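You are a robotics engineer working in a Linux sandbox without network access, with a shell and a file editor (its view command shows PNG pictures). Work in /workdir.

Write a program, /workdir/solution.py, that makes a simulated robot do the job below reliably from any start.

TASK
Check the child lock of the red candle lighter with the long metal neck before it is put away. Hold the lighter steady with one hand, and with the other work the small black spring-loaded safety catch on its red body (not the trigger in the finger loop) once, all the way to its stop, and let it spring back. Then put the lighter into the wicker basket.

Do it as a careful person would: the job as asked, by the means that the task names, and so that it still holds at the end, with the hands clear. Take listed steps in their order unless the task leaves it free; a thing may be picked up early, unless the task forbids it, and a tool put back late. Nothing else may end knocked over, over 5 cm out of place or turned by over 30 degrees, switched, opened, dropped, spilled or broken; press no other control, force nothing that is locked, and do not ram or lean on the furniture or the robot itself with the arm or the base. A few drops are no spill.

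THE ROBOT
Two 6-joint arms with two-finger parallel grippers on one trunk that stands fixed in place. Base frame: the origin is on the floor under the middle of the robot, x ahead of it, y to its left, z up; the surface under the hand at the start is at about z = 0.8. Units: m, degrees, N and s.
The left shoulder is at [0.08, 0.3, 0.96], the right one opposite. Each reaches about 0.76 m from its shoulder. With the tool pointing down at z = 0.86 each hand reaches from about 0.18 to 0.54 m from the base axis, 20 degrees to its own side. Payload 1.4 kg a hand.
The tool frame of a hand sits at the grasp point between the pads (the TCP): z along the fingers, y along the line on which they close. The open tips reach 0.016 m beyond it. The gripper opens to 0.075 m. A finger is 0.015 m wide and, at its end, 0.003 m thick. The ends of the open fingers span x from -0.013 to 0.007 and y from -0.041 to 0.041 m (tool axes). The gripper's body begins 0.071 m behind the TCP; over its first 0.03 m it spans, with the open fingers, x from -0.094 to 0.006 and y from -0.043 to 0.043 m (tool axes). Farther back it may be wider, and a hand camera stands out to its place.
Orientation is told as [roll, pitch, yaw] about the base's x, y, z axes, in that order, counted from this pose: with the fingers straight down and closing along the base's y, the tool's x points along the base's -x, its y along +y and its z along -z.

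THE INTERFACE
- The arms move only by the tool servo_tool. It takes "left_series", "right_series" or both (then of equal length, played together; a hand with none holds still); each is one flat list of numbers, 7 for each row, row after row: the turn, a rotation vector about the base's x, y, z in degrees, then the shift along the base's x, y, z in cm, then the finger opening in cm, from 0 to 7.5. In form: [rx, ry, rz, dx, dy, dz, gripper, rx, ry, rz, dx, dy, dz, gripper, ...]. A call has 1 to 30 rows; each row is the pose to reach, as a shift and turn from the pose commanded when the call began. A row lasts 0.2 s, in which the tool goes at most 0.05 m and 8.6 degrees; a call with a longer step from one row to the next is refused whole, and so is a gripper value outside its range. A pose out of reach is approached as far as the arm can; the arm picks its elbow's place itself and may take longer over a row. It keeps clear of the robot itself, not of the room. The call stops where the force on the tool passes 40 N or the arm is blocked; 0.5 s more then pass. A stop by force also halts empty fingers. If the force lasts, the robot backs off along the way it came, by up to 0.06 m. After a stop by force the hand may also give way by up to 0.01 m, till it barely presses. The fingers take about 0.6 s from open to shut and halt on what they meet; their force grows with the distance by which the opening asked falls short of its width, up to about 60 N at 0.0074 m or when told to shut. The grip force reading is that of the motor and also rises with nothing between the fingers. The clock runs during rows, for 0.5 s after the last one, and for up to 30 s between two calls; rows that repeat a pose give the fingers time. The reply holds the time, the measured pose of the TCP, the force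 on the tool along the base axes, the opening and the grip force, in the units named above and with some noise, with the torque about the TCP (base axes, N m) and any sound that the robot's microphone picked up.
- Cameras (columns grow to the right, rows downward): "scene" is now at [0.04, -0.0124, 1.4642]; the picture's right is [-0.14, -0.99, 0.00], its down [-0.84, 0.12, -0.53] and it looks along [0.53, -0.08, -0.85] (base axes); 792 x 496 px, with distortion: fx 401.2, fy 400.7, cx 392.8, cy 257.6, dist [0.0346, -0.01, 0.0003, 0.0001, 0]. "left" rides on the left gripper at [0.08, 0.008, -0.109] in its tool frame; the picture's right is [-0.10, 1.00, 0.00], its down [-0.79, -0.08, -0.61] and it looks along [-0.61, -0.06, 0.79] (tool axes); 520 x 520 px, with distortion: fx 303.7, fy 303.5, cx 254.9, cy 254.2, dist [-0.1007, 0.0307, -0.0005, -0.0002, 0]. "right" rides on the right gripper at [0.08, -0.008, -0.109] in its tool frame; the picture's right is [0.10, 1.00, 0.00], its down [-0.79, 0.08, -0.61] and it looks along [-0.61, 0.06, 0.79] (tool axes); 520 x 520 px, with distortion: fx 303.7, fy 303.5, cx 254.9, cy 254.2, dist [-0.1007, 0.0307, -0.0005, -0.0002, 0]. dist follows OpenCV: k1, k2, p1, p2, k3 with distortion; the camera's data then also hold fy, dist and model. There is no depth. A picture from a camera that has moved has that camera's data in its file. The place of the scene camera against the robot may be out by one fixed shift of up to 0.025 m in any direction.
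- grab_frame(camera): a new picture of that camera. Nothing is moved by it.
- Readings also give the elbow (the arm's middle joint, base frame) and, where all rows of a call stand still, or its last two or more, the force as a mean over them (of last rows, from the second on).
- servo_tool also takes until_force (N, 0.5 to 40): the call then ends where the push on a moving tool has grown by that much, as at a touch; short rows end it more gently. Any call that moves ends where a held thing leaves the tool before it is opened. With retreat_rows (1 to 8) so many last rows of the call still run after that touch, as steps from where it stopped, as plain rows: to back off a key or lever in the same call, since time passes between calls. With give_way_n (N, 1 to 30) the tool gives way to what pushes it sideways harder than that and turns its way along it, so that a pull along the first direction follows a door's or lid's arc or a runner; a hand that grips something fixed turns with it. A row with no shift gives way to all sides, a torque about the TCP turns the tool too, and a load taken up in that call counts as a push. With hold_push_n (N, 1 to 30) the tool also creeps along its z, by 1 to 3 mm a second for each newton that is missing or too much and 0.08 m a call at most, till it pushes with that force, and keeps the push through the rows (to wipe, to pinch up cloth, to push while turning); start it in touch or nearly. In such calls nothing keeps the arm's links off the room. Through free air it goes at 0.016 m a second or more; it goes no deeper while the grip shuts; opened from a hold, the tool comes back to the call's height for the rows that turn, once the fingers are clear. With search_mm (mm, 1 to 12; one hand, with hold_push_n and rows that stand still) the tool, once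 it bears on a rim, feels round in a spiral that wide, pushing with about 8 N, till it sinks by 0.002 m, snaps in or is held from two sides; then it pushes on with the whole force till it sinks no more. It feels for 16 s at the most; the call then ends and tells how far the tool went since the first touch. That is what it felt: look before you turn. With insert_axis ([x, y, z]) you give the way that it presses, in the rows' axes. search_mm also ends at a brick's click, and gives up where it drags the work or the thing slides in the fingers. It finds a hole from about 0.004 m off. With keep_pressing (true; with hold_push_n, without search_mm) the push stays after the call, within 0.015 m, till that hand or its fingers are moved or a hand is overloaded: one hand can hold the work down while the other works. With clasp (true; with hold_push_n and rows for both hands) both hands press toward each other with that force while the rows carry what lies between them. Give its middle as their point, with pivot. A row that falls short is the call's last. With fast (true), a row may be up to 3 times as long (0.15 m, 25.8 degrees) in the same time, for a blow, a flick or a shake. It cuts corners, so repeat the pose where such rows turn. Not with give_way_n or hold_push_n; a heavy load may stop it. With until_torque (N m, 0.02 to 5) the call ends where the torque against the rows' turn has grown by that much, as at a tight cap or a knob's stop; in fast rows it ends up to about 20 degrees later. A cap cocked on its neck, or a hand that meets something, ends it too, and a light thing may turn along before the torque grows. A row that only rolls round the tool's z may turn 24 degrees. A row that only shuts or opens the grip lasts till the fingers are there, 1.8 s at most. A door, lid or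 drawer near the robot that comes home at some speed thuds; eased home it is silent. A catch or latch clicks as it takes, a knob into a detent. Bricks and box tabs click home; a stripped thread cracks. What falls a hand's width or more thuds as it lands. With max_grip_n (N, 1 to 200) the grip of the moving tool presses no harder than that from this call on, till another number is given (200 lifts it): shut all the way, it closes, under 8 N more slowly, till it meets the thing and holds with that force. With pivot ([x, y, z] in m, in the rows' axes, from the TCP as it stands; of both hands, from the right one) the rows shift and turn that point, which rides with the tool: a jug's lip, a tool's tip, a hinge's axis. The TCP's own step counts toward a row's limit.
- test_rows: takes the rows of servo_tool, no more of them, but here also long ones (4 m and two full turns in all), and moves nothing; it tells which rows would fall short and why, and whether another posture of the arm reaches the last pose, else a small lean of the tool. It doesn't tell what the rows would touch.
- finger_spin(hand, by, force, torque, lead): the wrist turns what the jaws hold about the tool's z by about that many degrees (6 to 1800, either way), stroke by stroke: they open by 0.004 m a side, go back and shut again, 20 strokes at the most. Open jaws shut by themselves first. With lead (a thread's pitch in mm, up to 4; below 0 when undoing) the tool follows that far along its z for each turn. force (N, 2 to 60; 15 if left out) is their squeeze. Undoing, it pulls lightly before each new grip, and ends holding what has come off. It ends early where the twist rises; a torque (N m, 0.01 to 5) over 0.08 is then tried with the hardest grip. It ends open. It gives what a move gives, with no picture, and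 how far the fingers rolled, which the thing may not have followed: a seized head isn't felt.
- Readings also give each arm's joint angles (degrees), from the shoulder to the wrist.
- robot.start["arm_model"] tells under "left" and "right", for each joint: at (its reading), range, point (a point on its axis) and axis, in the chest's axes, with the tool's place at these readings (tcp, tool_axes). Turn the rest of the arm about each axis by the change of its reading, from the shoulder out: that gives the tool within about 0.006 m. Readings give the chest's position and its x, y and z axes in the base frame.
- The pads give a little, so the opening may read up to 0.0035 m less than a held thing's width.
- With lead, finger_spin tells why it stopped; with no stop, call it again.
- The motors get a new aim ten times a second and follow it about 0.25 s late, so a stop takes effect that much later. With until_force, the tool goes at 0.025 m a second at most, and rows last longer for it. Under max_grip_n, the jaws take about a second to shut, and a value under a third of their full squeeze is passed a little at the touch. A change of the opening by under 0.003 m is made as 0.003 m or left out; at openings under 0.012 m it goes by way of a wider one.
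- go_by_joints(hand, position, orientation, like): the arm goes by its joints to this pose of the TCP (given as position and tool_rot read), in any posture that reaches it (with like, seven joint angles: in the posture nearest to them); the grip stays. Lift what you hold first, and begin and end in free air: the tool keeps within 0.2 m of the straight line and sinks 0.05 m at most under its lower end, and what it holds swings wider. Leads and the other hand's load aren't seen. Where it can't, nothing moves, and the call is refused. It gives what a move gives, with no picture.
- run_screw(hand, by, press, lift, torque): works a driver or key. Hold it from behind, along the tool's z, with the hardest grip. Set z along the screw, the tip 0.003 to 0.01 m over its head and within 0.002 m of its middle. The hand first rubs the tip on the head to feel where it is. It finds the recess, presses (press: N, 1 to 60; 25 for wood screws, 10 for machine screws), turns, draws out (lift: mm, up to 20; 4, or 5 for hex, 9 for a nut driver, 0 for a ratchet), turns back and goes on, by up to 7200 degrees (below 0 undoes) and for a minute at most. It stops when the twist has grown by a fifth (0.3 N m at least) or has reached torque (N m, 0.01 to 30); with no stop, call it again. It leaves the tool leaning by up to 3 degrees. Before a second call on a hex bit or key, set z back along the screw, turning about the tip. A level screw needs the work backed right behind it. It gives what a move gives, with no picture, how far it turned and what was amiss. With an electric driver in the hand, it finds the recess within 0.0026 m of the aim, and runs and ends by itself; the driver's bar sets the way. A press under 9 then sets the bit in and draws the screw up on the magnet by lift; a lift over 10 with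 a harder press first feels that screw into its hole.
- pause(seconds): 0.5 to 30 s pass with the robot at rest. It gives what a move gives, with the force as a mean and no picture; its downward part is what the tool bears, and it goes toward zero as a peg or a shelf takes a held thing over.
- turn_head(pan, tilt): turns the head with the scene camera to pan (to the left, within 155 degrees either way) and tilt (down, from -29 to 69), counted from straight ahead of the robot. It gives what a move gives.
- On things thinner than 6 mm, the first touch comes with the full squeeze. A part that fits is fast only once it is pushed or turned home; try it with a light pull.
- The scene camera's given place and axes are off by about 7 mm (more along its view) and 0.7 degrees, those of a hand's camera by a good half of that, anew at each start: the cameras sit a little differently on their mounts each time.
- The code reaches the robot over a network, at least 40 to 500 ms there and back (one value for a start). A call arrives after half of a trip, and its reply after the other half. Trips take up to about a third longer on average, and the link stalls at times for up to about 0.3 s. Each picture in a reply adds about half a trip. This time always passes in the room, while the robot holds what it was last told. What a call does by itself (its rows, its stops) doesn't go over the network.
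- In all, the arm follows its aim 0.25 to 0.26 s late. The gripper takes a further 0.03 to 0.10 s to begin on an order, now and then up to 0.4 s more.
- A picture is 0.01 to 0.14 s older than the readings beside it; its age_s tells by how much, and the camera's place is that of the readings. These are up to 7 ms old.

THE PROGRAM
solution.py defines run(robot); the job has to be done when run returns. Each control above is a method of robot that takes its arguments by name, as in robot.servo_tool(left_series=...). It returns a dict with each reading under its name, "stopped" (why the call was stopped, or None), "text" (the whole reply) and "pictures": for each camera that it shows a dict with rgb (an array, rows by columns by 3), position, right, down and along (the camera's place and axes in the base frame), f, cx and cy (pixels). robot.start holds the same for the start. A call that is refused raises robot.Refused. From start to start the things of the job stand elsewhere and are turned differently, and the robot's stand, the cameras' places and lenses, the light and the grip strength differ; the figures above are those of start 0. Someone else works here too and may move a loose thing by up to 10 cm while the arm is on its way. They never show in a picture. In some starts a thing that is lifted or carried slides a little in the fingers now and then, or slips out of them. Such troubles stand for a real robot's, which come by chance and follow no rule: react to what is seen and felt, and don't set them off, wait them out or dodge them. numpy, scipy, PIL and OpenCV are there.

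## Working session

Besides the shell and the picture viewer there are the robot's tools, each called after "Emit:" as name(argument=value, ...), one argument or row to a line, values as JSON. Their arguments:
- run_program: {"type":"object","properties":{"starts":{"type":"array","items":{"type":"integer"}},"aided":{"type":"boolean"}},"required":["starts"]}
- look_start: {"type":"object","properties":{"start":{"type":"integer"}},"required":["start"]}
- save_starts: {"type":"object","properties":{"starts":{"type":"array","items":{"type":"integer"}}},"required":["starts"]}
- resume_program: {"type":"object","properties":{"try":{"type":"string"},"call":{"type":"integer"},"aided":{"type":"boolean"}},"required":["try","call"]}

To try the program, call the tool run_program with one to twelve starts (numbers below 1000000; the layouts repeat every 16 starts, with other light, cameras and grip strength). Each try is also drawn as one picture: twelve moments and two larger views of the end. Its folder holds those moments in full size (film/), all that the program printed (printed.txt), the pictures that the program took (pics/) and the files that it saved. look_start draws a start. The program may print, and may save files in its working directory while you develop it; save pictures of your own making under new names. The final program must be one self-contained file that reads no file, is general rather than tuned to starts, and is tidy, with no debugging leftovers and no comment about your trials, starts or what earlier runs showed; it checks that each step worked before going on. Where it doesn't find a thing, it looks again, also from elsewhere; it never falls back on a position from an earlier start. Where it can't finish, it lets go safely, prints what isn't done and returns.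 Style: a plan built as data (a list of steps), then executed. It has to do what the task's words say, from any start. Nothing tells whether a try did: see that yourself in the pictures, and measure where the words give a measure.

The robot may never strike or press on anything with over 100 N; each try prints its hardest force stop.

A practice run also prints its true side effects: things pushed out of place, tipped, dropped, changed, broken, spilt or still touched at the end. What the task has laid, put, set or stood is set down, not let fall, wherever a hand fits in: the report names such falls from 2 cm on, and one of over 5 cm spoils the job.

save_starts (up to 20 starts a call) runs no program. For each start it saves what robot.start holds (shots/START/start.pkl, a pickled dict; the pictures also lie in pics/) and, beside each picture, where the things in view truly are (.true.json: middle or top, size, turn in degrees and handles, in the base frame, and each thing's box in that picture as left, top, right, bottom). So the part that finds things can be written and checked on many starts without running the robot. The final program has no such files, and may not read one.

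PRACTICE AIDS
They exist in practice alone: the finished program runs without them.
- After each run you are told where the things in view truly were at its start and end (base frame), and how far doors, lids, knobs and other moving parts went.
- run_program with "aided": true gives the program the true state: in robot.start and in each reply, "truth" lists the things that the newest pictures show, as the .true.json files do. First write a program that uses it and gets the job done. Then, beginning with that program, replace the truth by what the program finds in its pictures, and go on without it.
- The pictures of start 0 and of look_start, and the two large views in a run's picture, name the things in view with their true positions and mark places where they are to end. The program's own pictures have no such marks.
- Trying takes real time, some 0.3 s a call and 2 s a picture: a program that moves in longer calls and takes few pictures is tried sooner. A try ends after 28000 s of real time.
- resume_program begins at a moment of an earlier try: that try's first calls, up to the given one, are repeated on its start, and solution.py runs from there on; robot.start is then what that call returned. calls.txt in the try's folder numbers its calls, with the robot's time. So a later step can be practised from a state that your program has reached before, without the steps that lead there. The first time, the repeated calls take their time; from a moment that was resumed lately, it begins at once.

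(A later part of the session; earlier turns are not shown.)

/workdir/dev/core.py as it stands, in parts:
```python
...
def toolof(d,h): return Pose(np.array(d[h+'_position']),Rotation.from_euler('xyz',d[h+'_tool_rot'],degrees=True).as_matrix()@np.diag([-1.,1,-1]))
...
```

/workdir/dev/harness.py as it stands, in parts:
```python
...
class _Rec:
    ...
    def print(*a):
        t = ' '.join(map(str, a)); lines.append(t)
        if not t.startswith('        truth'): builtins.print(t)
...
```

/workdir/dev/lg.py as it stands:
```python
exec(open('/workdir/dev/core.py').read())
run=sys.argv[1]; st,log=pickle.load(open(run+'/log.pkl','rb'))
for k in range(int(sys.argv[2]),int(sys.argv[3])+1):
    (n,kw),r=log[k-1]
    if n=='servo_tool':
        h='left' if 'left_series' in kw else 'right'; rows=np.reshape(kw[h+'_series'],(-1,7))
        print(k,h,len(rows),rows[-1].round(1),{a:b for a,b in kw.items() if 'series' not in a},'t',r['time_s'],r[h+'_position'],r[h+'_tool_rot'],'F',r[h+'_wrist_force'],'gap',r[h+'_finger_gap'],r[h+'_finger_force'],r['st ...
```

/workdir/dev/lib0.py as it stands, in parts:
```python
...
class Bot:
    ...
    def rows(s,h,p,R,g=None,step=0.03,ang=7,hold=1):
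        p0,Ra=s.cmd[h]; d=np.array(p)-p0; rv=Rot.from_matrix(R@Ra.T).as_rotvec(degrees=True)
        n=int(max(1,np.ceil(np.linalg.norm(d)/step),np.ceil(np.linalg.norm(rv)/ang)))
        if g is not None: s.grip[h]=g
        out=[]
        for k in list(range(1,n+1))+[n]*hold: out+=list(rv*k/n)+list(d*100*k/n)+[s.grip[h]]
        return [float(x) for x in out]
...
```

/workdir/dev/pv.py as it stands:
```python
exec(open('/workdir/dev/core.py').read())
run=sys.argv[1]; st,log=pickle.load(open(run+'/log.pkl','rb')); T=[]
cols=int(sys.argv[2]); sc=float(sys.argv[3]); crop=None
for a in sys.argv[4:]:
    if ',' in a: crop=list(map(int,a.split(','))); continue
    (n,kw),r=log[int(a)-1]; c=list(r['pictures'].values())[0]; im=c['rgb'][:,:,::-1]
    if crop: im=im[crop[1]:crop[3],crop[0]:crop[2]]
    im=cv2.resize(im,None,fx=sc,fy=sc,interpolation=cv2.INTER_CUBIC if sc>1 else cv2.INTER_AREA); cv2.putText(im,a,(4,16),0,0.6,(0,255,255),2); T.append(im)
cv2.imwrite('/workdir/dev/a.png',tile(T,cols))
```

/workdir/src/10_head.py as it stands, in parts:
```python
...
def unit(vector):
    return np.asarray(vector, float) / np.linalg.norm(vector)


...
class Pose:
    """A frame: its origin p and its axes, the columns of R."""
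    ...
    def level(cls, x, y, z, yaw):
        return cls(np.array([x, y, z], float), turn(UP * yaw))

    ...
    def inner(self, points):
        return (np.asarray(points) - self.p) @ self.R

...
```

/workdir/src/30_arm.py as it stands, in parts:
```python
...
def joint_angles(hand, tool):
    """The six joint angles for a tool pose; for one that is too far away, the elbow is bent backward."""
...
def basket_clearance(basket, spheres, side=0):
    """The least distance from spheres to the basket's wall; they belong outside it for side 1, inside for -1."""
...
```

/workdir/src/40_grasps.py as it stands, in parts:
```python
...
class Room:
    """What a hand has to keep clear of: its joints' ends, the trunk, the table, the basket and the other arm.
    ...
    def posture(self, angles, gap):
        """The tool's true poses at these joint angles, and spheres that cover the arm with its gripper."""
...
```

Emit:
run_program(
  starts=[0,1,4,5],
  aided=true,
)

```text
start 0: the program ran to its end; ended at 130 s after 79 calls; force stops 0; side effects: none; picture: runs/015_start0/film.png
truly, at the start (base frame, m): candle lighter middle [0.341, 0.056, 0.81], turned 101.0 degrees; lighter safety button middle [0.337, 0.006, 0.823], slid to -0.0 (shut 0.0, open 0.012); wicker basket middle [0.67, 0.03, 0.865], turned 90.0 degrees; candle snuffer middle [0.452, -0.4, 0.824], turned 0.0 degrees; sponge middle [0.62, -0.32, 0.816]; first table drawer middle [0.504, 0.417, 0.682], slid to 0.0 (shut 0.0, open 0.34); drinking glass middle [0.6, -0.5, 0.855], turned 0.0 degrees; stylus middle [0.643, 0.42, 0.805], turned 8.0 degrees; lighter trigger middle [0.36, 0.009, 0.81], slid to -0.0 (shut 0.0, open 0.008); third table drawer middle [0.504, -0.527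, 0.682], slid to 0.0 (shut 0.0, open 0.34); second table drawer middle [0.504, -0.055, 0.682], slid to 0.0 (shut 0.0, open 0.34); lid middle [0.63, 0.6, 0.848], turned -80.0 degrees; clay mask jar middle [0.63, 0.6, 0.825], turned -80.0 degrees; screw-top bubble bath bottle middle [0.79, -0.27, 0.891], turned -90.0 degrees; makeup brush middle [0.69, 0.515, 0.816], turned 4.0 degrees; lid middle [0.79, -0.27, 0.978], turned -90.0 degrees
truly, at the end (base frame, m): candle lighter middle [0.669, 0.022, 0.818], turned -91.0 degrees; lighter safety button middle [0.683, 0.07, 0.831], slid to -0.0 (shut 0.0, open 0.012); wicker basket middle [0.67, 0.03, 0.865], turned 90.0 degrees; candle snuffer middle [0.452, -0.4, 0.824], turned 0.0 degrees; sponge middle [0.62, -0.32, 0.816]; first table drawer middle [0.504, 0.417, 0.682], slid to 0.0 (shut 0.0, open 0.34); drinking glass middle [0.6, -0.5, 0.855], turned 0.0 degrees; stylus middle [0.643, 0.42, 0.805], turned 8.0 degrees; third table drawer middle [0.504, -0.527, 0.682], slid to 0.0 (shut 0.0, open 0.34); second table drawer middle [0.504, -0.055, 0.682], slid to 0.0 (shut 0.0, open 0.34); lighter trigger middle [0.661, 0.072, 0.818], slid to -0.0 (shut 0.0, open 0.008); makeup brush middle [0.69, 0.515, 0.816], turned 4.0 degrees
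truly, parts that move: lighter safety button slides from 0 (shut) to 12 (open) mm: -0 at the start, -0 to 12 on the way, -0 at the end; first table drawer slides from 0 (shut) to 340 (open) mm: 0 at the start, 0 to 0 on the way, 0 at the end; lighter trigger slides from 0 (shut) to 8 (open) mm: -0 at the start, -0 to -0 on the way, -0 at the end; third table drawer slides from 0 (shut) to 340 (open) mm: 0 at the start, 0 to 0 on the way, 0 at the end; second table drawer slides from 0 (shut) to 340 (open) mm: 0 at the start, 0 to 0 on the way, 0 at the end
Trouble in 'hold the lighter steady': the lighter has been moved
Done.

start 1: the program ran to its end; ended at 173 s after 91 calls; force stops 0; side effects: none; picture: runs/015_start1/film.png
truly, at the start (base frame, m): candle lighter middle [0.382, -0.088, 0.81], turned -115.0 degrees; lighter safety button middle [0.415, -0.049, 0.823], slid to -0.0 (shut 0.0, open 0.012); wicker basket middle [0.67, -0.02, 0.865], turned 90.0 degrees; candle snuffer middle [0.452, -0.45, 0.824], turned 0.0 degrees; first table drawer middle [0.504, 0.367, 0.682], slid to 0.0 (shut 0.0, open 0.34); sponge middle [0.62, -0.37, 0.816]; stylus middle [0.643, 0.37, 0.805], turned 8.0 degrees; lighter trigger middle [0.395, -0.038, 0.81], slid to -0.0 (shut 0.0, open 0.008); second table drawer middle [0.504, -0.105, 0.682], slid to 0.0 (shut 0.0, open 0.34); drinking glass middle [0.6, -0.55, 0.855], turned 0.0 degrees; lid middle [0.63, 0.55, 0.848], turned -80.0 degrees; clay mask jar middle [0.63, 0.55, 0.825], turned -80.0 degrees; third table drawer middle [0.504, -0.577, 0.682], slid to 0.0 (shut 0.0, open 0.34); screw-top bubble bath bottle middle [0.79, -0.32, 0.891], turned -90.0 degrees; lid middle [0.79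, -0.32, 0.978], turned -90.0 degrees
truly, at the end (base frame, m): candle lighter middle [0.712, -0.026, 0.818], turned 99.0 degrees; lighter safety button middle [0.707, -0.076, 0.831], slid to -0.0 (shut 0.0, open 0.012); wicker basket middle [0.67, -0.02, 0.865], turned 90.0 degrees; candle snuffer middle [0.452, -0.45, 0.824], turned 0.0 degrees; first table drawer middle [0.504, 0.367, 0.682], slid to 0.0 (shut 0.0, open 0.34); sponge middle [0.62, -0.37, 0.816]; stylus middle [0.643, 0.37, 0.805], turned 8.0 degrees; drinking glass middle [0.6, -0.55, 0.855], turned 0.0 degrees; second table drawer middle [0.504, -0.105, 0.682], slid to 0.0 (shut 0.0, open 0.34); clay mask jar middle [0.63, 0.55, 0.825], turned -80.0 degrees; third table drawer middle [0.504, -0.577, 0.682], slid to 0.0 (shut 0.0, open 0.34); makeup brush middle [0.69, 0.465, 0.816], turned 4.0 degrees
truly, parts that move: lighter safety button slides from 0 (shut) to 12 (open) mm: -0 at the start, -0 to 12 on the way, -0 at the end; first table drawer slides from 0 (shut) to 340 (open) mm: 0 at the start, 0 to 0 on the way, 0 at the end; lighter trigger slides from 0 (shut) to 8 (open) mm: -0 at the start, -0 to -0 on the way, -0 at the end; second table drawer slides from 0 (shut) to 340 (open) mm: 0 at the start, 0 to 0 on the way, 0 at the end; third table drawer slides from 0 (shut) to 340 (open) mm: 0 at the start, 0 to 0 on the way, 0 at the end
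Trouble in 'make room for both hands': the lighter has moved
Done.

start 4: the program ran to its end; ended at 175 s after 111 calls; force stops 1, the hardest at 44 N; side effects: none; picture: runs/015_start4/film.png
truly, at the start (base frame, m): candle lighter middle [0.329, -0.053, 0.81], turned -153.0 degrees; lighter safety button middle [0.379, -0.042, 0.823], slid to -0.0 (shut 0.0, open 0.012); wicker basket middle [0.594, -0.089, 0.865], turned -88.0 degrees; first table drawer middle [0.454, 0.317, 0.682], slid to 0.0 (shut 0.0, open 0.34); stylus middle [0.593, 0.32, 0.805], turned 8.0 degrees; candle snuffer middle [0.402, -0.5, 0.824], turned 0.0 degrees; lid middle [0.58, 0.5, 0.848], turned -80.0 degrees; clay mask jar middle [0.58, 0.5, 0.825], turned -80.0 degrees; second table drawer middle [0.454, -0.155, 0.682], slid to 0.0 (shut 0.0, open 0.34); sponge middle [0.57, -0.42, 0.816]; lighter trigger middle [0.37, -0.021, 0.81], slid to -0.0 (shut 0.0, open 0.008); makeup brush middle [0.64, 0.415, 0.816], turned 4.0 degrees; drinking glass middle [0.55, -0.6, 0.855], turned 0.0 degrees; third table drawer middle [0.454, -0.627, 0.682], slid to 0.0 (shut 0.0, open 0.34); screw-top bubble bath bottle middle [0.74, -0.37, 0.891], turned -90.0 degrees; candle lid middle [0.8, 0.13, 0.806], turned 0.0 degrees
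truly, at the end (base frame, m): candle lighter middle [0.579, -0.091, 0.818], turned -93.0 degrees; lighter safety button middle [0.595, -0.043, 0.831], slid to -0.0 (shut 0.0, open 0.012); wicker basket middle [0.595, -0.089, 0.865], turned -88.0 degrees; candle snuffer middle [0.402, -0.5, 0.824], turned 0.0 degrees; first table drawer middle [0.454, 0.317, 0.682], slid to 0.0 (shut 0.0, open 0.34); sponge middle [0.57, -0.42, 0.816]; stylus middle [0.593, 0.32, 0.805], turned 8.0 degrees; lid middle [0.58, 0.5, 0.848], turned -80.0 degrees; clay mask jar middle [0.58, 0.5, 0.825], turned -80.0 degrees; second table drawer middle [0.454, -0.155, 0.682], slid to 0.0 (shut 0.0, open 0.34); drinking glass middle [0.55, -0.6, 0.855], turned 0.0 degrees; makeup brush middle [0.64, 0.415, 0.816], turned 4.0 degrees; lighter trigger middle [0.573, -0.04, 0.818], slid to -0.0 (shut 0.0, open 0.008); third table drawer middle [0.454, -0.627, 0.682], slid to 0.0 (shut 0.0, open 0.34); lid middle [0.74, -0.37, 0.978], turned -90.0 degrees; screw-top bubble bath bottle middle [0.74, -0.37, 0.891], turned -90.0 degrees
truly, parts that move: lighter safety button slides from 0 (shut) to 12 (open) mm: -0 at the start, -0 to 12 on the way, -0 at the end; first table drawer slides from 0 (shut) to 340 (open) mm: 0 at the start, 0 to 0 on the way, 0 at the end; second table drawer slides from 0 (shut) to 340 (open) mm: 0 at the start, 0 to 0 on the way, 0 at the end; lighter trigger slides from 0 (shut) to 8 (open) mm: -0 at the start, -0 to -0 on the way, -0 at the end; third table drawer slides from 0 (shut) to 340 (open) mm: 0 at the start, 0 to 0 on the way, 0 at the end
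Trouble in 'hold the lighter steady': the lighter has been moved
      STOP 37 stopped in row 3 (right hand): the force on the tool passed its limit 
Trouble in 'make room for both hands': the right arm was stopped in row 3 (right hand): the force on the tool passed its limit at 44 N (the readings are from after the stop); the commanded pose is now the measured one
Done.

start 5: the program ran to its end; ended at 238 s after 177 calls; force stops 0; side effects: none; picture: runs/015_start5/film.png
truly, at the start (base frame, m): candle lighter middle [0.409, -0.017, 0.81], turned 91.0 degrees; lighter safety button middle [0.397, -0.066, 0.823], slid to -0.0 (shut 0.0, open 0.012); wicker basket middle [0.59, -0.006, 0.865], turned 92.0 degrees; candle snuffer middle [0.402, -0.45, 0.824], turned 0.0 degrees; sponge middle [0.57, -0.37, 0.816]; first table drawer middle [0.454, 0.367, 0.682], slid to 0.0 (shut 0.0, open 0.34); stylus middle [0.593, 0.37, 0.805], turned 8.0 degrees; lighter trigger middle [0.419, -0.067, 0.81], slid to -0.0 (shut 0.0, open 0.008); second table drawer middle [0.454, -0.105, 0.682], slid to 0.0 (shut 0.0, open 0.34); drinking glass middle [0.55, -0.55, 0.855], turned 0.0 degrees; lid middle [0.58, 0.55, 0.848], turned -80.0 degrees; clay mask jar middle [0.58, 0.55, 0.825], turned -80.0 degrees; screw-top bubble bath bottle middle [0.74, -0.32, 0.891], turned -90.0 degrees; third table drawer middle [0.454, -0.577, 0.682], slid to 0.0 (shut 0.0, open 0.34); lid middle [0.74, -0.32, 0.978], turned -90.0 degrees; candle lid middle [0.8, 0.18, 0.806], turned 0.0 degrees
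truly, at the end (base frame, m): candle lighter middle [0.622, -0.011, 0.818], turned 95.0 degrees; lighter safety button middle [0.613, -0.061, 0.831], slid to -0.0 (shut 0.0, open 0.012); wicker basket middle [0.59, -0.006, 0.865], turned 91.0 degrees; candle snuffer middle [0.402, -0.45, 0.824], turned 0.0 degrees; sponge middle [0.57, -0.37, 0.816]; first table drawer middle [0.454, 0.367, 0.682], slid to 0.0 (shut 0.0, open 0.34); stylus middle [0.593, 0.37, 0.805], turned 8.0 degrees; drinking glass middle [0.55, -0.55, 0.855], turned 0.0 degrees; second table drawer middle [0.454, -0.105, 0.682], slid to 0.0 (shut 0.0, open 0.34); third table drawer middle [0.454, -0.577, 0.682], slid to 0.0 (shut 0.0, open 0.34); makeup brush middle [0.64, 0.465, 0.816], turned 4.0 degrees; lid middle [0.74, -0.32, 0.978], turned -90.0 degrees; screw-top bubble bath bottle middle [0.74, -0.32, 0.891], turned -90.0 degrees; lighter trigger middle [0.635, -0.06, 0.818], slid to -0.0 (shut 0.0, open 0.008)
truly, parts that move: lighter safety button slides from 0 (shut) to 12 (open) mm: -0 at the start, -0 to 12 on the way, -0 at the end; first table drawer slides from 0 (shut) to 340 (open) mm: 0 at the start, 0 to 0 on the way, 0 at the end; lighter trigger slides from 0 (shut) to 8 (open) mm: -0 at the start, -0 to -0 on the way, -0 at the end; second table drawer slides from 0 (shut) to 340 (open) mm: 0 at the start, 0 to 0 on the way, 0 at the end; third table drawer slides from 0 (shut) to 340 (open) mm: 0 at the start, 0 to 0 on the way, 0 at the end
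Trouble in 'make room for both hands': the fingers missed the lighter's neck
Trouble in 'set the fingers at the catch': the fingertips don't get to the catch
Trouble in 'set the fingers at the catch': the fingertips don't get to the catch
Done.
```

```bash
cd /workdir && cut -c1-170 runs/015_start4/dbg.txt | head -42; python dev/lg.py runs/015_start4 26 40
```

```text
[0] == find the lighter and the basket
        truth 1 -0.0 -0.0 [0.329, -0.053, 0.81] -153.0 0
[1] survey lighter [ 0.364 -0.064  0.81 ] -153.1 up 1 basket [ 0.611 -0.098  0.8  ] 92.2 edge 0.262
[1] == make room for both hands
[1] check ('check', 'right', -1) slack 3
[1] shift ('shift', 'left', 1) [-11.8  20.8   0. ] 24.0
[4] first sight left q 0.92 error [15.3 -7.6 -3. ] shift [15.3 -7.6 -3. ] twist [ 1.5 -1.7 -0.5]
[5] unmoved? [-0.9  1.4  0. ]
[5] room [[ 75.   48.6 144.3]]
[12] touch [2.8 0.1 1.4] F [-3.3, 4.3, 0.6]
[13] shows 0.9998171 0.0
        truth 21 -0.0 -0.0 [0.315, -0.037, 0.81] -129.0 0
[21] survey lighter [ 0.35  -0.039  0.81 ] -129.4 up 1 basket [ 0.61  -0.098  0.8  ] 92.2 edge 0.260
[21] check ('check', 'right', -1) slack 28
[21] == hold the lighter steady
        truth 23 -0.0 -0.0 [0.393, 0.024, 0.81] -126.0 0
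[23] first sight right q 0.90 error [-70.8 -78.9  -4.4] shift [-70.8 -78.9  -4.4] twist [-0.7  2.4 -3.4]
[24] unmoved? None
[26] unmoved? None
Trouble in 'hold the lighter steady': the lighter has been moved
[26] == find the lighter and the basket
[27] survey lighter [0.426 0.023 0.81 ] -126.9 up 1 basket [ 0.61  -0.098  0.8  ] 92.2 edge 0.261
[27] == make room for both hands
[27] check ('check', 'right', -1) slack -14
[27] shift ('shift', 'right', 1) [-71.1 -28.7   0. ] 58.0
[29] first sight right q 0.79 error [ 12.6 -13.   -3. ] shift [ 12.6 -13.   -3. ] twist [-1.9  0.2 -2.1]
[30] unmoved? [ 0.08   0.435 -0.05 ]
[30] room [[105.4  27.7 214. ]]
      STOP 37 stopped in row 3 (right hand): the force on the tool passed its limit 
Trouble in 'make room for both hands': the right arm was stopped in row 3 (right hand): the force on the tool passed its limit at 44 N (the readings are from after the st
[39] == find the lighter and the basket
[40] survey lighter [0.426 0.024 0.81 ] -127.1 up 1 basket [ 0.61  -0.098  0.8  ] 92.1 edge 0.262
[40] == make room for both hands
[40] check ('check', 'right', -1) slack -13
[40] shift ('shift', 'left', -1) [-70.2 -30.7   0. ] 58.0
[42] first sight left q 0.95 error [-0.3  0.5  3.3] shift [15.  -7.1  0.3] twist [ 1.6 -1.5 -0.8]
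[42] room [[ 75.8  25.1 191.3]]
[49] touch [0.7 1.4 4.7] F [-2.8, 3.6, 2.1]
[50] shows 1.0 0.0
        truth 58 -0.0 -0.0 [0.34, -0.017, 0.81] -69.0 0
[58] survey lighter [ 0.361 -0.004  0.811] -69.2 up 1 basket [ 0.611 -0.098  0.8  ] 91.9 edge 0.262
[58] check ('check', 'right', -1) slack 25
28 right 13 [-1.1 -4.2 52.4  6.  30.5 -5.6  4. ] {} t 43.8 [0.3899, -0.024, 0.8827] [-2.4, -4.1, 52.5] F [-5.5, -4.0, 0.0] gap 0.0401 0.1 
31 right 3 [ 2.   0.   3.6 -2.5 -0.5 -4.7  4. ] {} t 46.1 [0.3931, -0.0183, 0.867] [-5.3, -12.4, 55.5] F [0.8, 0.4, 12.8] gap 0.0401 0.1 
33 right 3 [-3.2  7.1  1.4 -3.1 -0.9 -3.1  4. ] {} t 47.6 [0.3865, -0.0172, 0.8611] [-5.1, -11.6, 56.3] F [-3.9, -4.8, 21.0] gap 0.0401 1.0 
35 right 3 [-2.6  6.2  0.1 -2.6 -0.7 -3.2  4. ] {} t 49.2 [0.3823, -0.0168, 0.8539] [-4.9, -9.9, 55.3] F [-5.7, -8.7, 31.0] gap 0.0401 1.6 
37 right 3 [-2.3  5.6  2.2 -2.5 -1.1 -3.   4. ] {} t 50.6 [0.3876, -0.0155, 0.8632] [-6.7, -11.3, 55.0] F [-1.2, -1.0, 7.4] gap 0.0401 0.1 stopped in row 3 (right hand): the force on the tool passed its limit at 44 N (the readings are from after the stop); the commanded pose is now the measured one
38 right 2 [-2.3  7.9  2.  -2.4 -1.3  1.6  4. ] {} t 51.7 [0.355, -0.0305, 0.8677] [0.3, -3.5, 56.7] F [-2.9, -2.2, -1.7] gap 0.0401 0.1 
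39 right 12 [ -1.2   2.7 -54.3  -2.5 -30.    6.2   4. ] {} t 55.1 [0.3313, -0.3282, 0.928] [0.9, -0.5, 2.7] F [4.7, 0.5, 1.1] gap 0.0401 0.0 
```

```bash
cd /workdir && cut -c1-170 runs/015_start5/dbg.txt | head -90
```

```text
[0] == find the lighter and the basket
        truth 1 -0.0 -0.0 [0.409, -0.017, 0.81] 91.0 0
[1] survey lighter [ 0.411 -0.031  0.811] 90.4 up 1 basket [ 0.606 -0.005  0.8  ] 91.9 edge 0.261
[1] == make room for both hands
[1] check ('check', 'left', 1) slack -19
[1] shift ('shift', 'left', 1) [-56.3  -1.9   0. ] 1.0
[4] first sight left q 0.86 error [15.5 10.   0.1] shift [15.5 10.   0.1] twist [0.1 1.5 0.8]
[5] unmoved? [-1.075 -0.374 -0.108]
[5] room [[ 69.1  32.4 159.6]]
[7] sight left q 0.61 offset [-1.8 -7.7 -5.4] twist [-0.2  1.5  0.8] tip [38.2 -0.8  5.9]
[9] sight left q 0.69 offset [0.7 3.8 4.4] twist [-0.356  1.109  0.653] tip [26.7 -0.6  6.4]
[12] touch [-3.3 -1.4  6.1] F [6.8, -7.5, 4.3]
[13] shows 0.8836406 0.0
Trouble in 'make room for both hands': the fingers missed the lighter's neck
[17] == find the lighter and the basket
[18] survey lighter [ 0.409 -0.032  0.81 ] 91.8 up 1 basket [ 0.607 -0.005  0.8  ] 91.8 edge 0.261
[18] == make room for both hands
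[18] check ('check', 'left', 1) slack -20
[18] shift ('shift', 'right', -1) [-53.7  -1.7   0. ] -1.0
[20] first sight right q 0.96 error [ 13.9 -11.3  -3. ] shift [ 13.9 -11.3  -3. ] twist [-1.1  0.9 -2.6]
[21] unmoved? [ 0.375 -0.148 -0.022]
[21] room [[ 74.1  32.6 178.2]]
[25] touch [-2.9 -0.1  2. ] F [-0.6, -1.2, 0.4]
[26] shows 1.0 0.0
        truth 34 -0.0 -0.0 [0.359, -0.018, 0.81] 90.0 0
[34] survey lighter [ 0.361 -0.032  0.811] 89.6 up 1 basket [ 0.608 -0.005  0.8  ] 91.9 edge 0.261
[34] check ('check', 'left', 1) slack 28
[34] == hold the lighter steady
[36] first sight left q 0.87 error [ 0.   2.4 -0.2] shift [15.5 12.4 -0.1] twist [-0.6  2.2  0.2]
[36] room [[136.8  72.  333. ]]
[40] touch [-1.1  4.2  4.1] F [-0.3, 1.5, -0.3]
[41] shows 0.9075453 0.0
[42] == set the fingers at the catch
        truth 44 -0.0 -0.0 [0.353, -0.018, 0.811] 90.0 0
[44] first sight right q 0.97 error [9.6 4.5 3.2] shift [23.5 -6.8  0.2] twist [-0.9  1.7 -2.9]
[44] room [[74.3 26.2 28.2]]
[50] touch [-1.2 -0.4 16.6] lean [1.121 0.279 0.069] F [1.4, 0.4, 1.5]
[54] touch [-1.4 -0.3 16.6] lean [1.284 0.102 0.136] F [1.1, -0.4, 0.1]
[58] touch [-1.4 -0.1 16.8] lean [ 1.3 -0.   0.2] F [1.3, 0.2, 0.6]
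[62] touch [-0.9  0.4 16.5] lean [1.285 0.006 0.268] F [1.3, 1.6, 1.5]
Trouble in 'set the fingers at the catch': the fingertips don't get to the catch
[68] == find the lighter and the basket
        truth 69 -0.0 -0.0 [0.356, -0.019, 0.81] 90.0 0
[69] survey lighter [ 0.358 -0.033  0.811] 90.1 up 1 basket [ 0.607 -0.005  0.8  ] 91.8 edge 0.262
[69] == make room for both hands
[69] check ('check', 'left', 1) slack 28
[69] == hold the lighter steady
[71] first sight left q 0.89 error [ 0.365 -0.923 -0.571] shift [15.9 11.4 -0.7] twist [-0.6  2.6 -0. ]
[71] room [[133.2  75.2 330.3]]
[77] touch [ 2.1 -0.6  4.1] F [-0.3, 0.9, -0.6]
[78] shows 0.9141656 0.0
[79] == set the fingers at the catch
[81] first sight right q 0.97 error [-2.6 -3.  -0.4] shift [20.8 -9.8 -0.2] twist [-0.3  3.  -3.3]
[81] room [[76.5 28.4 30.2]]
[85] touch [-1.3 -1.6 20.2] lean [ 0.037  0.324 -0.085] F [-1.5, -2.2, 0.0]
[89] touch [-1.  -1.7 19.8] lean [-0.027  0.526 -0.115] F [-1.8, -2.1, -0.4]
[93] touch [-0.8 -1.3 19.9] lean [ 0.218  0.479 -0.122] F [-2.6, -2.5, -0.4]
[97] touch [-0.4 -1.2 20.1] lean [ 0.202  0.313 -0.064] F [-2.3, -3.1, -0.6]
Trouble in 'set the fingers at the catch': the fingertips don't get to the catch
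[103] == find the lighter and the basket
[104] survey lighter [ 0.357 -0.033  0.81 ] 90.7 up 1 basket [ 0.607 -0.005  0.8  ] 91.8 edge 0.261
[104] == make room for both hands
[104] check ('check', 'left', 1) slack 28
[104] == hold the lighter steady
[106] first sight left q 0.90 error [-0.372  0.037 -0.26 ] shift [15.5 11.5 -0.9] twist [-0.6  2.2 -0.2]
[106] room [[132.7  77.6 335.7]]
[110] touch [-1.3  5.6  3.5] F [-0.5, 0.1, 0.6]
[111] shows 0.93700624 0.0
[112] == set the fingers at the catch
        truth 114 -0.0 -0.0 [0.351, -0.019, 0.811] 92.0 0
[114] first sight right q 0.98 error [1.4 2.5 0.2] shift [22.2 -7.3 -0. ] twist [ 0.   3.  -3.5]
[114] room [[76.4 30.3 27. ]]
[120] touch [ 1.3 -2.4 17.9] lean [ 0.104  0.757 -0.147] F [1.7, 0.3, 0.9]
[127] touch [ 2.1 -2.3  8.2] lean [-1.4 -1.  -0.2] F [-0.9, -0.8, 0.8]
[132] touch [ 1.4 -0.4  5.4] lean [ 0.096 -0.177  0.258] F [0.0, -0.4, 1.5]
[139] touch [-0.447  0.826 -0.047] lean [-0.097 -0.094 -0.063] F [-3.7, -3.0, 0.5]
[141] == slide the catch to its stop
        truth 144 0.012 -0.0 [0.351, -0.02, 0.811] 92.0 0
[144] catch 12.2 q 0.97 gap 0.0274 grip 39.2 tip [-13.3  -0.8   9.3]
[144] == let the catch spring back
        truth 146 -0.0 -0.0 [0.351, -0.019, 0.811] 92.0 0
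[146] catch 0.4 q 0.95 gap 0.0543 grip 0.0 tip [-20.5  -1.7   9.3]
[146] == take both hands off
[151] == find the lighter again
[152] survey lighter [ 0.353 -0.034  0.811] 91.0 up 1 basket [ 0.608 -0.005  0.8  ] 91.8 edge 0.260
[152] == pick the lighter up
[152] carry ('carry', 'right', -1, 0) [17.5  0.2  5.6] [ 0.095 -0.036 -0.995]
[154] first sight right q 0.97 error [-7.1 -4.9 -3.5] shift [ 15.1 -12.3  -3.5] twist [-1.5  2.5 -3.6]
[154] room [[ 90.1  87.2 199.8]]
[158] touch [-2.6  0.3  1.5] F [0.8, -0.1, 0.0]
```

```bash
cd /workdir && python dev/lg.py runs/015_start5 6 14; python dev/lg.py runs/015_start5 43 54;  python dev/lg.py runs/015_start5 115 140 | cut -c1-150; python dev/pv.py runs/015_start4 3 0.7 29 32 34 36 30 27; cp dev/a.png dev/b.png; python dev/pv.py runs/015_start5 3 0.7 4 7 9 13 50 139
```

```text
6 left 3 [ 0.4 -1.2 -1.5 -1.6 -1.1 -4.7  4. ] {} t 10.4 [0.3942, -0.0123, 0.8269] [1.3, -0.7, -91.0] F [2.0, -1.4, 0.8] gap 0.04 0.1 
8 left 2 [ 0.  -0.6  0.4 -0.1 -0.7 -0.   4. ] {} t 11.9 [0.3942, -0.0199, 0.8319] [2.4, -1.0, -90.6] F [-3.6, 4.8, 0.0] gap 0.04 0.0 
10 left 12 [ 0.5  0.8  0.4 -0.   0.4 -4.5  4. ] {'until_force': 8} t 14.0 [0.3942, -0.0199, 0.8217] [2.2, -0.9, -90.6] F [-0.2, 0.5, 0.4] gap 0.04 0.1 stopped in row 5 (left hand): the force on the tool changed by as much as was asked; the commanded pose now lies on the row's line, as far along as the tool got
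11 left 9 [ 0.4  0.6  0.4 -0.   0.4 -3.5  4. ] {'until_force': 8} t 15.1 [0.3941, -0.0195, 0.823] [2.1, -0.7, -90.6] F [0.6, -1.0, 0.7] gap 0.04 0.0 stopped in row 2 (left hand): the force on the tool changed by as much as was asked; the commanded pose now lies on the row's line, as far along as the tool got
12 left 2 [ 0.2  0.5  0.4 -0.   0.4 -1.1  4. ] {} t 16.2 [0.3951, -0.019, 0.8211] [2.3, -0.8, -90.4] F [6.8, -7.5, 4.3] gap 0.04 0.1 
14 left 3 [0. 0. 0. 0. 0. 0. 0.] {'max_grip_n': 200} t 17.9 [0.3942, -0.0186, 0.8207] [2.0, -0.8, -90.4] F [2.9, -2.3, 3.2] gap 0.0261 49.9 
43 right 11 [-5.  -0.7  0.1  2.  26.1 -3.9  5.4] {} t 68.2 [0.3514, -0.066, 0.8999] [-6.6, -1.9, 3.3] F [-4.2, -3.0, -0.8] gap 0.0541 0.2 
45 right 3 [-1.   0.2  0.4 -0.9  2.1 -4.5  5.4] {} t 70.4 [0.3429, -0.0421, 0.8574] [-7.4, -1.9, 3.8] F [-0.9, -0.6, 1.0] gap 0.0541 0.1 
47 right 2 [-0.3 -0.7  0.1 -0.4 -0.1 -0.2  5.4] {} t 71.8 [0.3401, -0.0439, 0.8523] [-8.1, -1.9, 3.9] F [0.6, 0.0, 0.2] gap 0.0541 0.1 
49 right 12 [ 0.5 -1.   0.  -0.1  0.2 -4.4  5.4] {'until_force': 8} t 73.0 [0.3398, -0.0435, 0.8518] [-8.1, -1.9, 3.9] F [1.4, 0.4, 1.5] gap 0.0541 0.3 
51 right 2 [ 0.3 -1.1 -0.1 -0.1  0.1  0.3  5.4] {} t 74.2 [0.3398, -0.0436, 0.8517] [-8.1, -1.9, 3.9] F [1.4, 1.5, 0.4] gap 0.0541 0.0 
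53 right 12 [ 0.1 -1.3 -0.2 -0.1  0.1 -4.5  5.4] {'until_force': 8} t 75.4 [0.3397, -0.0436, 0.8517] [-8.1, -1.9, 3.9] F [1.1, -0.4, 0.1] gap 0.0541 0.0 
115 right 3 [-1.4 -0.5 -0.1 -0.1  2.2 -4.   5.4] {} t 155.1 [0.3409, -0.0449, 0.8562] [-8.9, -2.8, 4.8] F [-4.0, -6.0, 0.0] gap 0.0541 0.0 
117 right 2 [ 0.5 -0.4  0.1 -0.4  0.2 -0.1  5.4] {} t 156.5 [0.3394, -0.042, 0.8537] [-8.7, -3.2, 4.9] F [1.7, 1.4, 0.2] gap 0.0541 0.0 
119 right 12 [ 0.7 -0.2  0.1 -0.2 -0.1 -4.6  5.4] {'until_force': 8} t 157.7 [0.3394, -0.042, 0.8537] [-8.7, -3.2, 4.9] F [1.7, 0.3, 0.9] gap 0.0541 0
121 right 2 [ 0.8 -0.1  0.1 -0.2 -0.2  0.2  5.4] {} t 159.1 [0.3354, -0.0461, 0.8497] [-9.0, -2.6, 4.9] F [2.2, 2.7, -1.4] gap 0.0541 0.1 
123 right 2 [ 1.1 -0.7  0.1  0.2  0.2  0.6  5.4] {} t 160.5 [0.3372, -0.0433, 0.8574] [-7.9, -3.8, 4.8] F [-1.3, -1.6, -0.5] gap 0.0541 0.0 
125 right 13 [-0.   0.4  0.2 -0.  -0.  -4.9  5.4] {'until_force': 8} t 162.9 [0.3397, -0.0416, 0.8443] [-6.9, -4.8, 4.6] F [1.3, -0.7, 1.5] gap 0.0541
126 right 10 [-1.   1.4  0.4 -0.3 -0.2 -3.6  5.4] {'until_force': 8} t 163.7 [0.3397, -0.0417, 0.8442] [-6.9, -4.8, 4.6] F [-0.9, -0.8, 0.8] gap 0.054
128 right 2 [-1.   1.4  0.2 -0.2 -0.2  1.2  5.4] {} t 165.1 [0.3359, -0.0451, 0.8518] [-8.0, -3.0, 5.0] F [-4.5, -4.6, -0.6] gap 0.0541 0.0 
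130 right 12 [ 0.2 -0.4 -0.   0.1  0.  -4.4  5.4] {'until_force': 8} t 167.1 [0.338, -0.0426, 0.8408] [-7.8, -3.3, 5.0] F [0.7, -1.7, 2.4] gap 0.0541 
131 right 9 [-0.  -0.1 -0.  -0.1 -0.2 -3.3  5.4] {'until_force': 8} t 168.0 [0.338, -0.0427, 0.8408] [-7.8, -3.3, 5.1] F [0.0, -0.4, 1.5] gap 0.0541 0
133 right 2 [-0.2 -0.1 -0.3 -0.  -0.1  1.5  5.4] {} t 169.4 [0.3326, -0.0474, 0.843] [-8.8, -1.9, 5.1] F [0.3, 0.5, -2.4] gap 0.0541 0.2 
135 right 2 [ 0.8 -1.6 -0.2  0.5  0.3  1.3  5.4] {} t 170.8 [0.3382, -0.0439, 0.857] [-7.8, -3.7, 4.7] F [0.3, -0.7, -1.7] gap 0.0541 0.0 
137 right 13 [-0.1  0.3  0.2 -0.1 -0.1 -4.9  5.4] {'until_force': 8} t 174.3 [0.3382, -0.0428, 0.8365] [-7.3, -4.3, 4.8] F [0.7, -0.3, 1.2] gap 0.0541
138 right 8 [-0.7  0.9  0.1 -0.1 -0.2 -2.8  5.4] {'until_force': 8} t 176.3 [0.337, -0.0448, 0.8357] [-7.7, -3.4, 4.9] F [-3.7, -3.0, 0.5] gap 0.0541 
140 right 2 [ 0.   0.   0.   0.   0.  -0.4  5.4] {} t 177.7 [0.3372, -0.0444, 0.8355] [-7.6, -3.5, 4.9] F [-3.4, -2.9, 2.3] gap 0.0541 0.1 
```

View /workdir/dev/b.png

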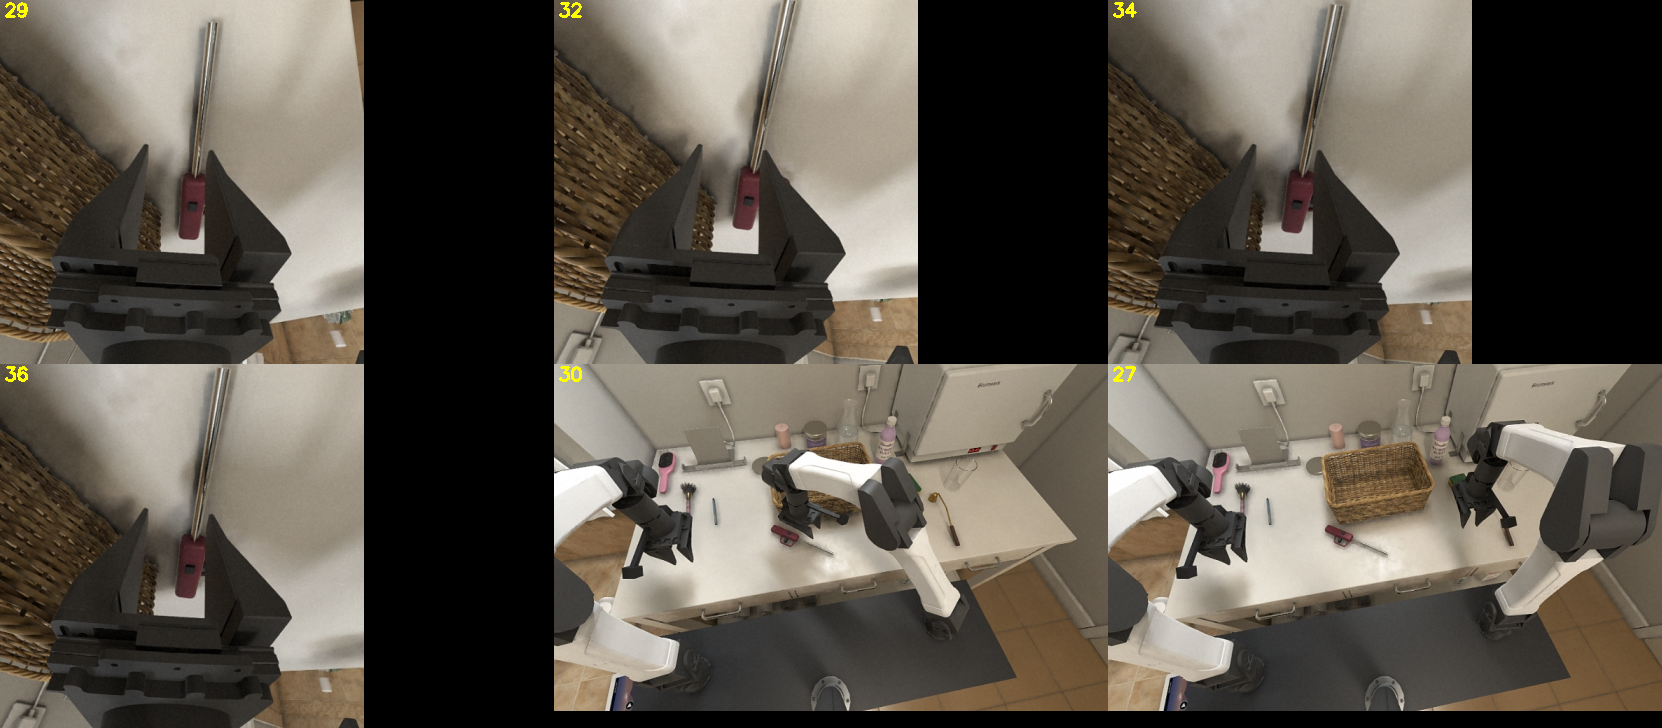

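View /workdir/dev/a.png

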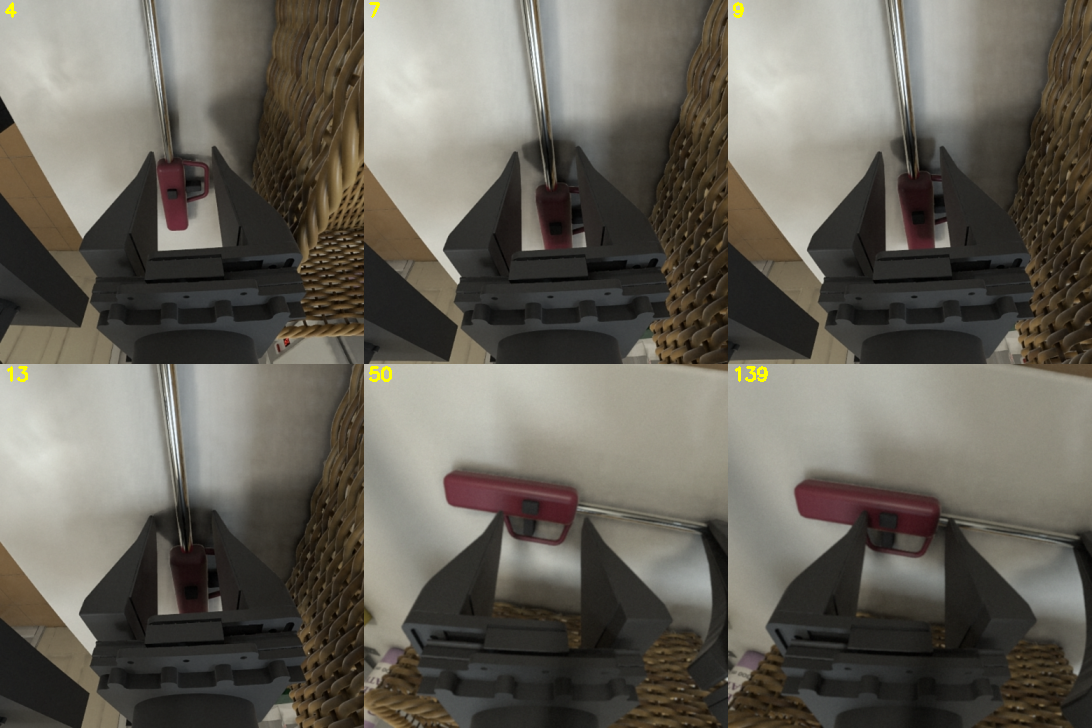

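```bash
cd /workdir && cat > dev/t7.py <<'E'
exec(open('/workdir/dev/core.py').read())
st,log=pickle.load(open('runs/015_start4/log.pkl','rb'))
B=Pose.level(0.594,-0.089,0.8,np.radians(-88)); Bs=Pose.level(0.61,-0.098,0.8,np.radians(92.2))
for k in (28,31,33,35,37):
    r=log[k-1][1]; T=toolof(r,'right')
    for name,room in (('read/true basket',Room('right',np.zeros(3),np.zeros(3),B,0)),('corr',Room('right',np.radians([-1.9,0.2,-2.1]),np.array([12.6,-13,-3])/1000,Bs,0))):
        tool,S=room.posture(joint_angles('right',T),0.04)
        d=np.array([basket_clearance(room.basket,s[None]) for s in S]); i=np.argsort(d)[:3]
        print(k,name,[(int(j),round(d[j]*1000),tool.inner(S[j,:3]).round(3).tolist()) for j in i])
    F=np.array(r['right_wrist_force']); M=np.array(r['right_moment']); 
    p=np.cross(F,M)/(F@F); print('    F',F,'M',M,'line pt',p, 'in tool',p@T.R,'dir',unit(F)@T.R, r['right_joint angles'])
E
python dev/t7.py; cat > dev/t8.py <<'E'
exec(open('/workdir/dev/core.py').read())
for run in sorted(glob.glob(sys.argv[1])):
    st,log=pickle.load(open(run+'/log.pkl','rb')); last=dict(st); out=[]
    for k,((n,kw),r) in enumerate(log,1):
        if n=='servo_tool' and not r['stopped']:
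            h='left' if 'left_series' in kw else 'right'; rows=np.reshape(kw[h+'_series'],(-1,7))
            e=(np.array(r[h+'_position'])-last[h+'_position'])*1000-rows[-1,3:6]*10
            if np.linalg.norm(e)>14: out.append(f"{k}:{np.linalg.norm(rows[-1,3:6]):.0f}cm{e.round().astype(int).tolist()}")
        last.update(r)
    print(run,' '.join(out))
E
python dev/t8.py 'runs/015_*'
```

```text
28 read/true basket [(26, 12, [-0.077, -0.033, -0.061]), (31, 12, [-0.082, -0.031, -0.063]), (30, 18, [-0.063, -0.031, -0.063])]
28 corr [(31, 9, [-0.082, -0.031, -0.063]), (26, 9, [-0.077, -0.033, -0.061]), (30, 17, [-0.063, -0.031, -0.063])]
    F [-5.5 -4.   0. ] M [ 0.17 -0.13 -0.05] line pt [ 0.0043 -0.0059  0.0302] in tool [-0.0001 -0.0083 -0.0299] dir [ 0.9565  0.2804 -0.0804] [41.6, 44.0, 0.0, 65.3, 66.2, 91.6, -10.8]
31 read/true basket [(26, 13, [-0.077, -0.033, -0.061]), (31, 14, [-0.082, -0.031, -0.063]), (30, 20, [-0.063, -0.031, -0.063])]
31 corr [(31, 12, [-0.082, -0.031, -0.063]), (26, 12, [-0.077, -0.033, -0.061]), (30, 20, [-0.063, -0.031, -0.063])]
    F [ 0.8  0.4 12.8] M [ 0.55 -0.99 -0.1 ] line pt [ 0.0767  0.0432 -0.0061] in tool [-0.0759 -0.0364  0.0265] dir [-0.2738 -0.1224 -0.954 ] [42.4, 36.8, 0.0, 81.1, 48.9, 92.3, -12.8]
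33 read/true basket [(31, 14, [-0.082, -0.031, -0.063]), (26, 15, [-0.077, -0.033, -0.061]), (30, 22, [-0.063, -0.031, -0.063])]
33 corr [(31, 13, [-0.082, -0.031, -0.063]), (26, 14, [-0.077, -0.033, -0.061]), (30, 23, [-0.063, -0.031, -0.063])]
    F [-3.9 -4.8 21. ] M [ 1.1  -1.64 -0.21] line pt [0.074  0.0465 0.0244] in tool [-0.083  -0.0363 -0.0046] dir [ 0.0826 -0.0621 -0.9946] [43.1, 37.0, 0.0, 82.1, 48.6, 92.3, -13.0]
35 read/true basket [(31, 12, [-0.082, -0.031, -0.063]), (26, 14, [-0.077, -0.033, -0.061]), (30, 23, [-0.063, -0.031, -0.063])]
35 corr [(31, 13, [-0.082, -0.031, -0.063]), (26, 15, [-0.077, -0.033, -0.061]), (30, 25, [-0.063, -0.031, -0.063])]
    F [-5.7 -8.7 31. ] M [ 1.74 -2.61 -0.32] line pt [0.0783 0.0487 0.0281] in tool [-0.0882 -0.0376 -0.0099] dir [ 0.1502 -0.0926 -0.9843] [43.6, 38.4, 0.0, 81.3, 49.6, 92.8, -11.6]
37 read/true basket [(31, 15, [-0.082, -0.031, -0.063]), (26, 15, [-0.077, -0.033, -0.061]), (30, 23, [-0.063, -0.031, -0.063])]
37 corr [(31, 14, [-0.082, -0.031, -0.063]), (26, 15, [-0.077, -0.033, -0.061]), (30, 23, [-0.063, -0.031, -0.063])]
    F [-1.2 -1.   7.4] M [ 0.28 -0.73  0.01] line pt [0.0943 0.0364 0.0202] in tool [-0.0862 -0.0563  0.0032] dir [ 0.0037 -0.0627 -0.998 ] [43.8, 37.4, 0.0, 81.0, 49.2, 94.4, -11.0]
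runs/015_start0 69:2cm[2, -2, -22] 70:11cm[-2, 2, 17] 71:7cm[8, 9, 33] 72:2cm[-5, -2, -18] 76:15cm[2, -6, -24]
runs/015_start1 7:4cm[-6, -3, -16] 75:4cm[-5, -2, -14] 81:1cm[2, -2, -16] 82:11cm[-2, -3, 17] 83:7cm[15, 4, 30] 84:2cm[-4, -2, -18] 88:16cm[-5, -3, -27]
runs/015_start4 31:5cm[28, 11, 31] 33:4cm[24, 10, 26] 35:4cm[22, 7, 24] 38:3cm[-8, -2, -11] 103:5cm[5, 1, 19] 108:16cm[-10, 0, -24]
runs/015_start5 16:5cm[-6, 4, -19] 49:4cm[1, -1, 44] 53:4cm[1, -1, 45] 57:4cm[1, -1, 45] 61:4cm[0, -1, 45] 84:5cm[2, -1, 48] 88:5cm[2, -1, 48] 92:5cm[1, -1, 48] 96:5cm[1, 0, 48] 119:5cm[2, 1, 46] 125:5cm[3, 2, 36] 126:4cm[3, 2, 36] 130:4cm[1, 2, 33] 131:3cm[1, 2, 33] 167:1cm[-2, 0, -15] 169:6cm[5, 2, 25] 170:1cm[-5, -3, -15] 174:16cm[-1, -4, -18]
```

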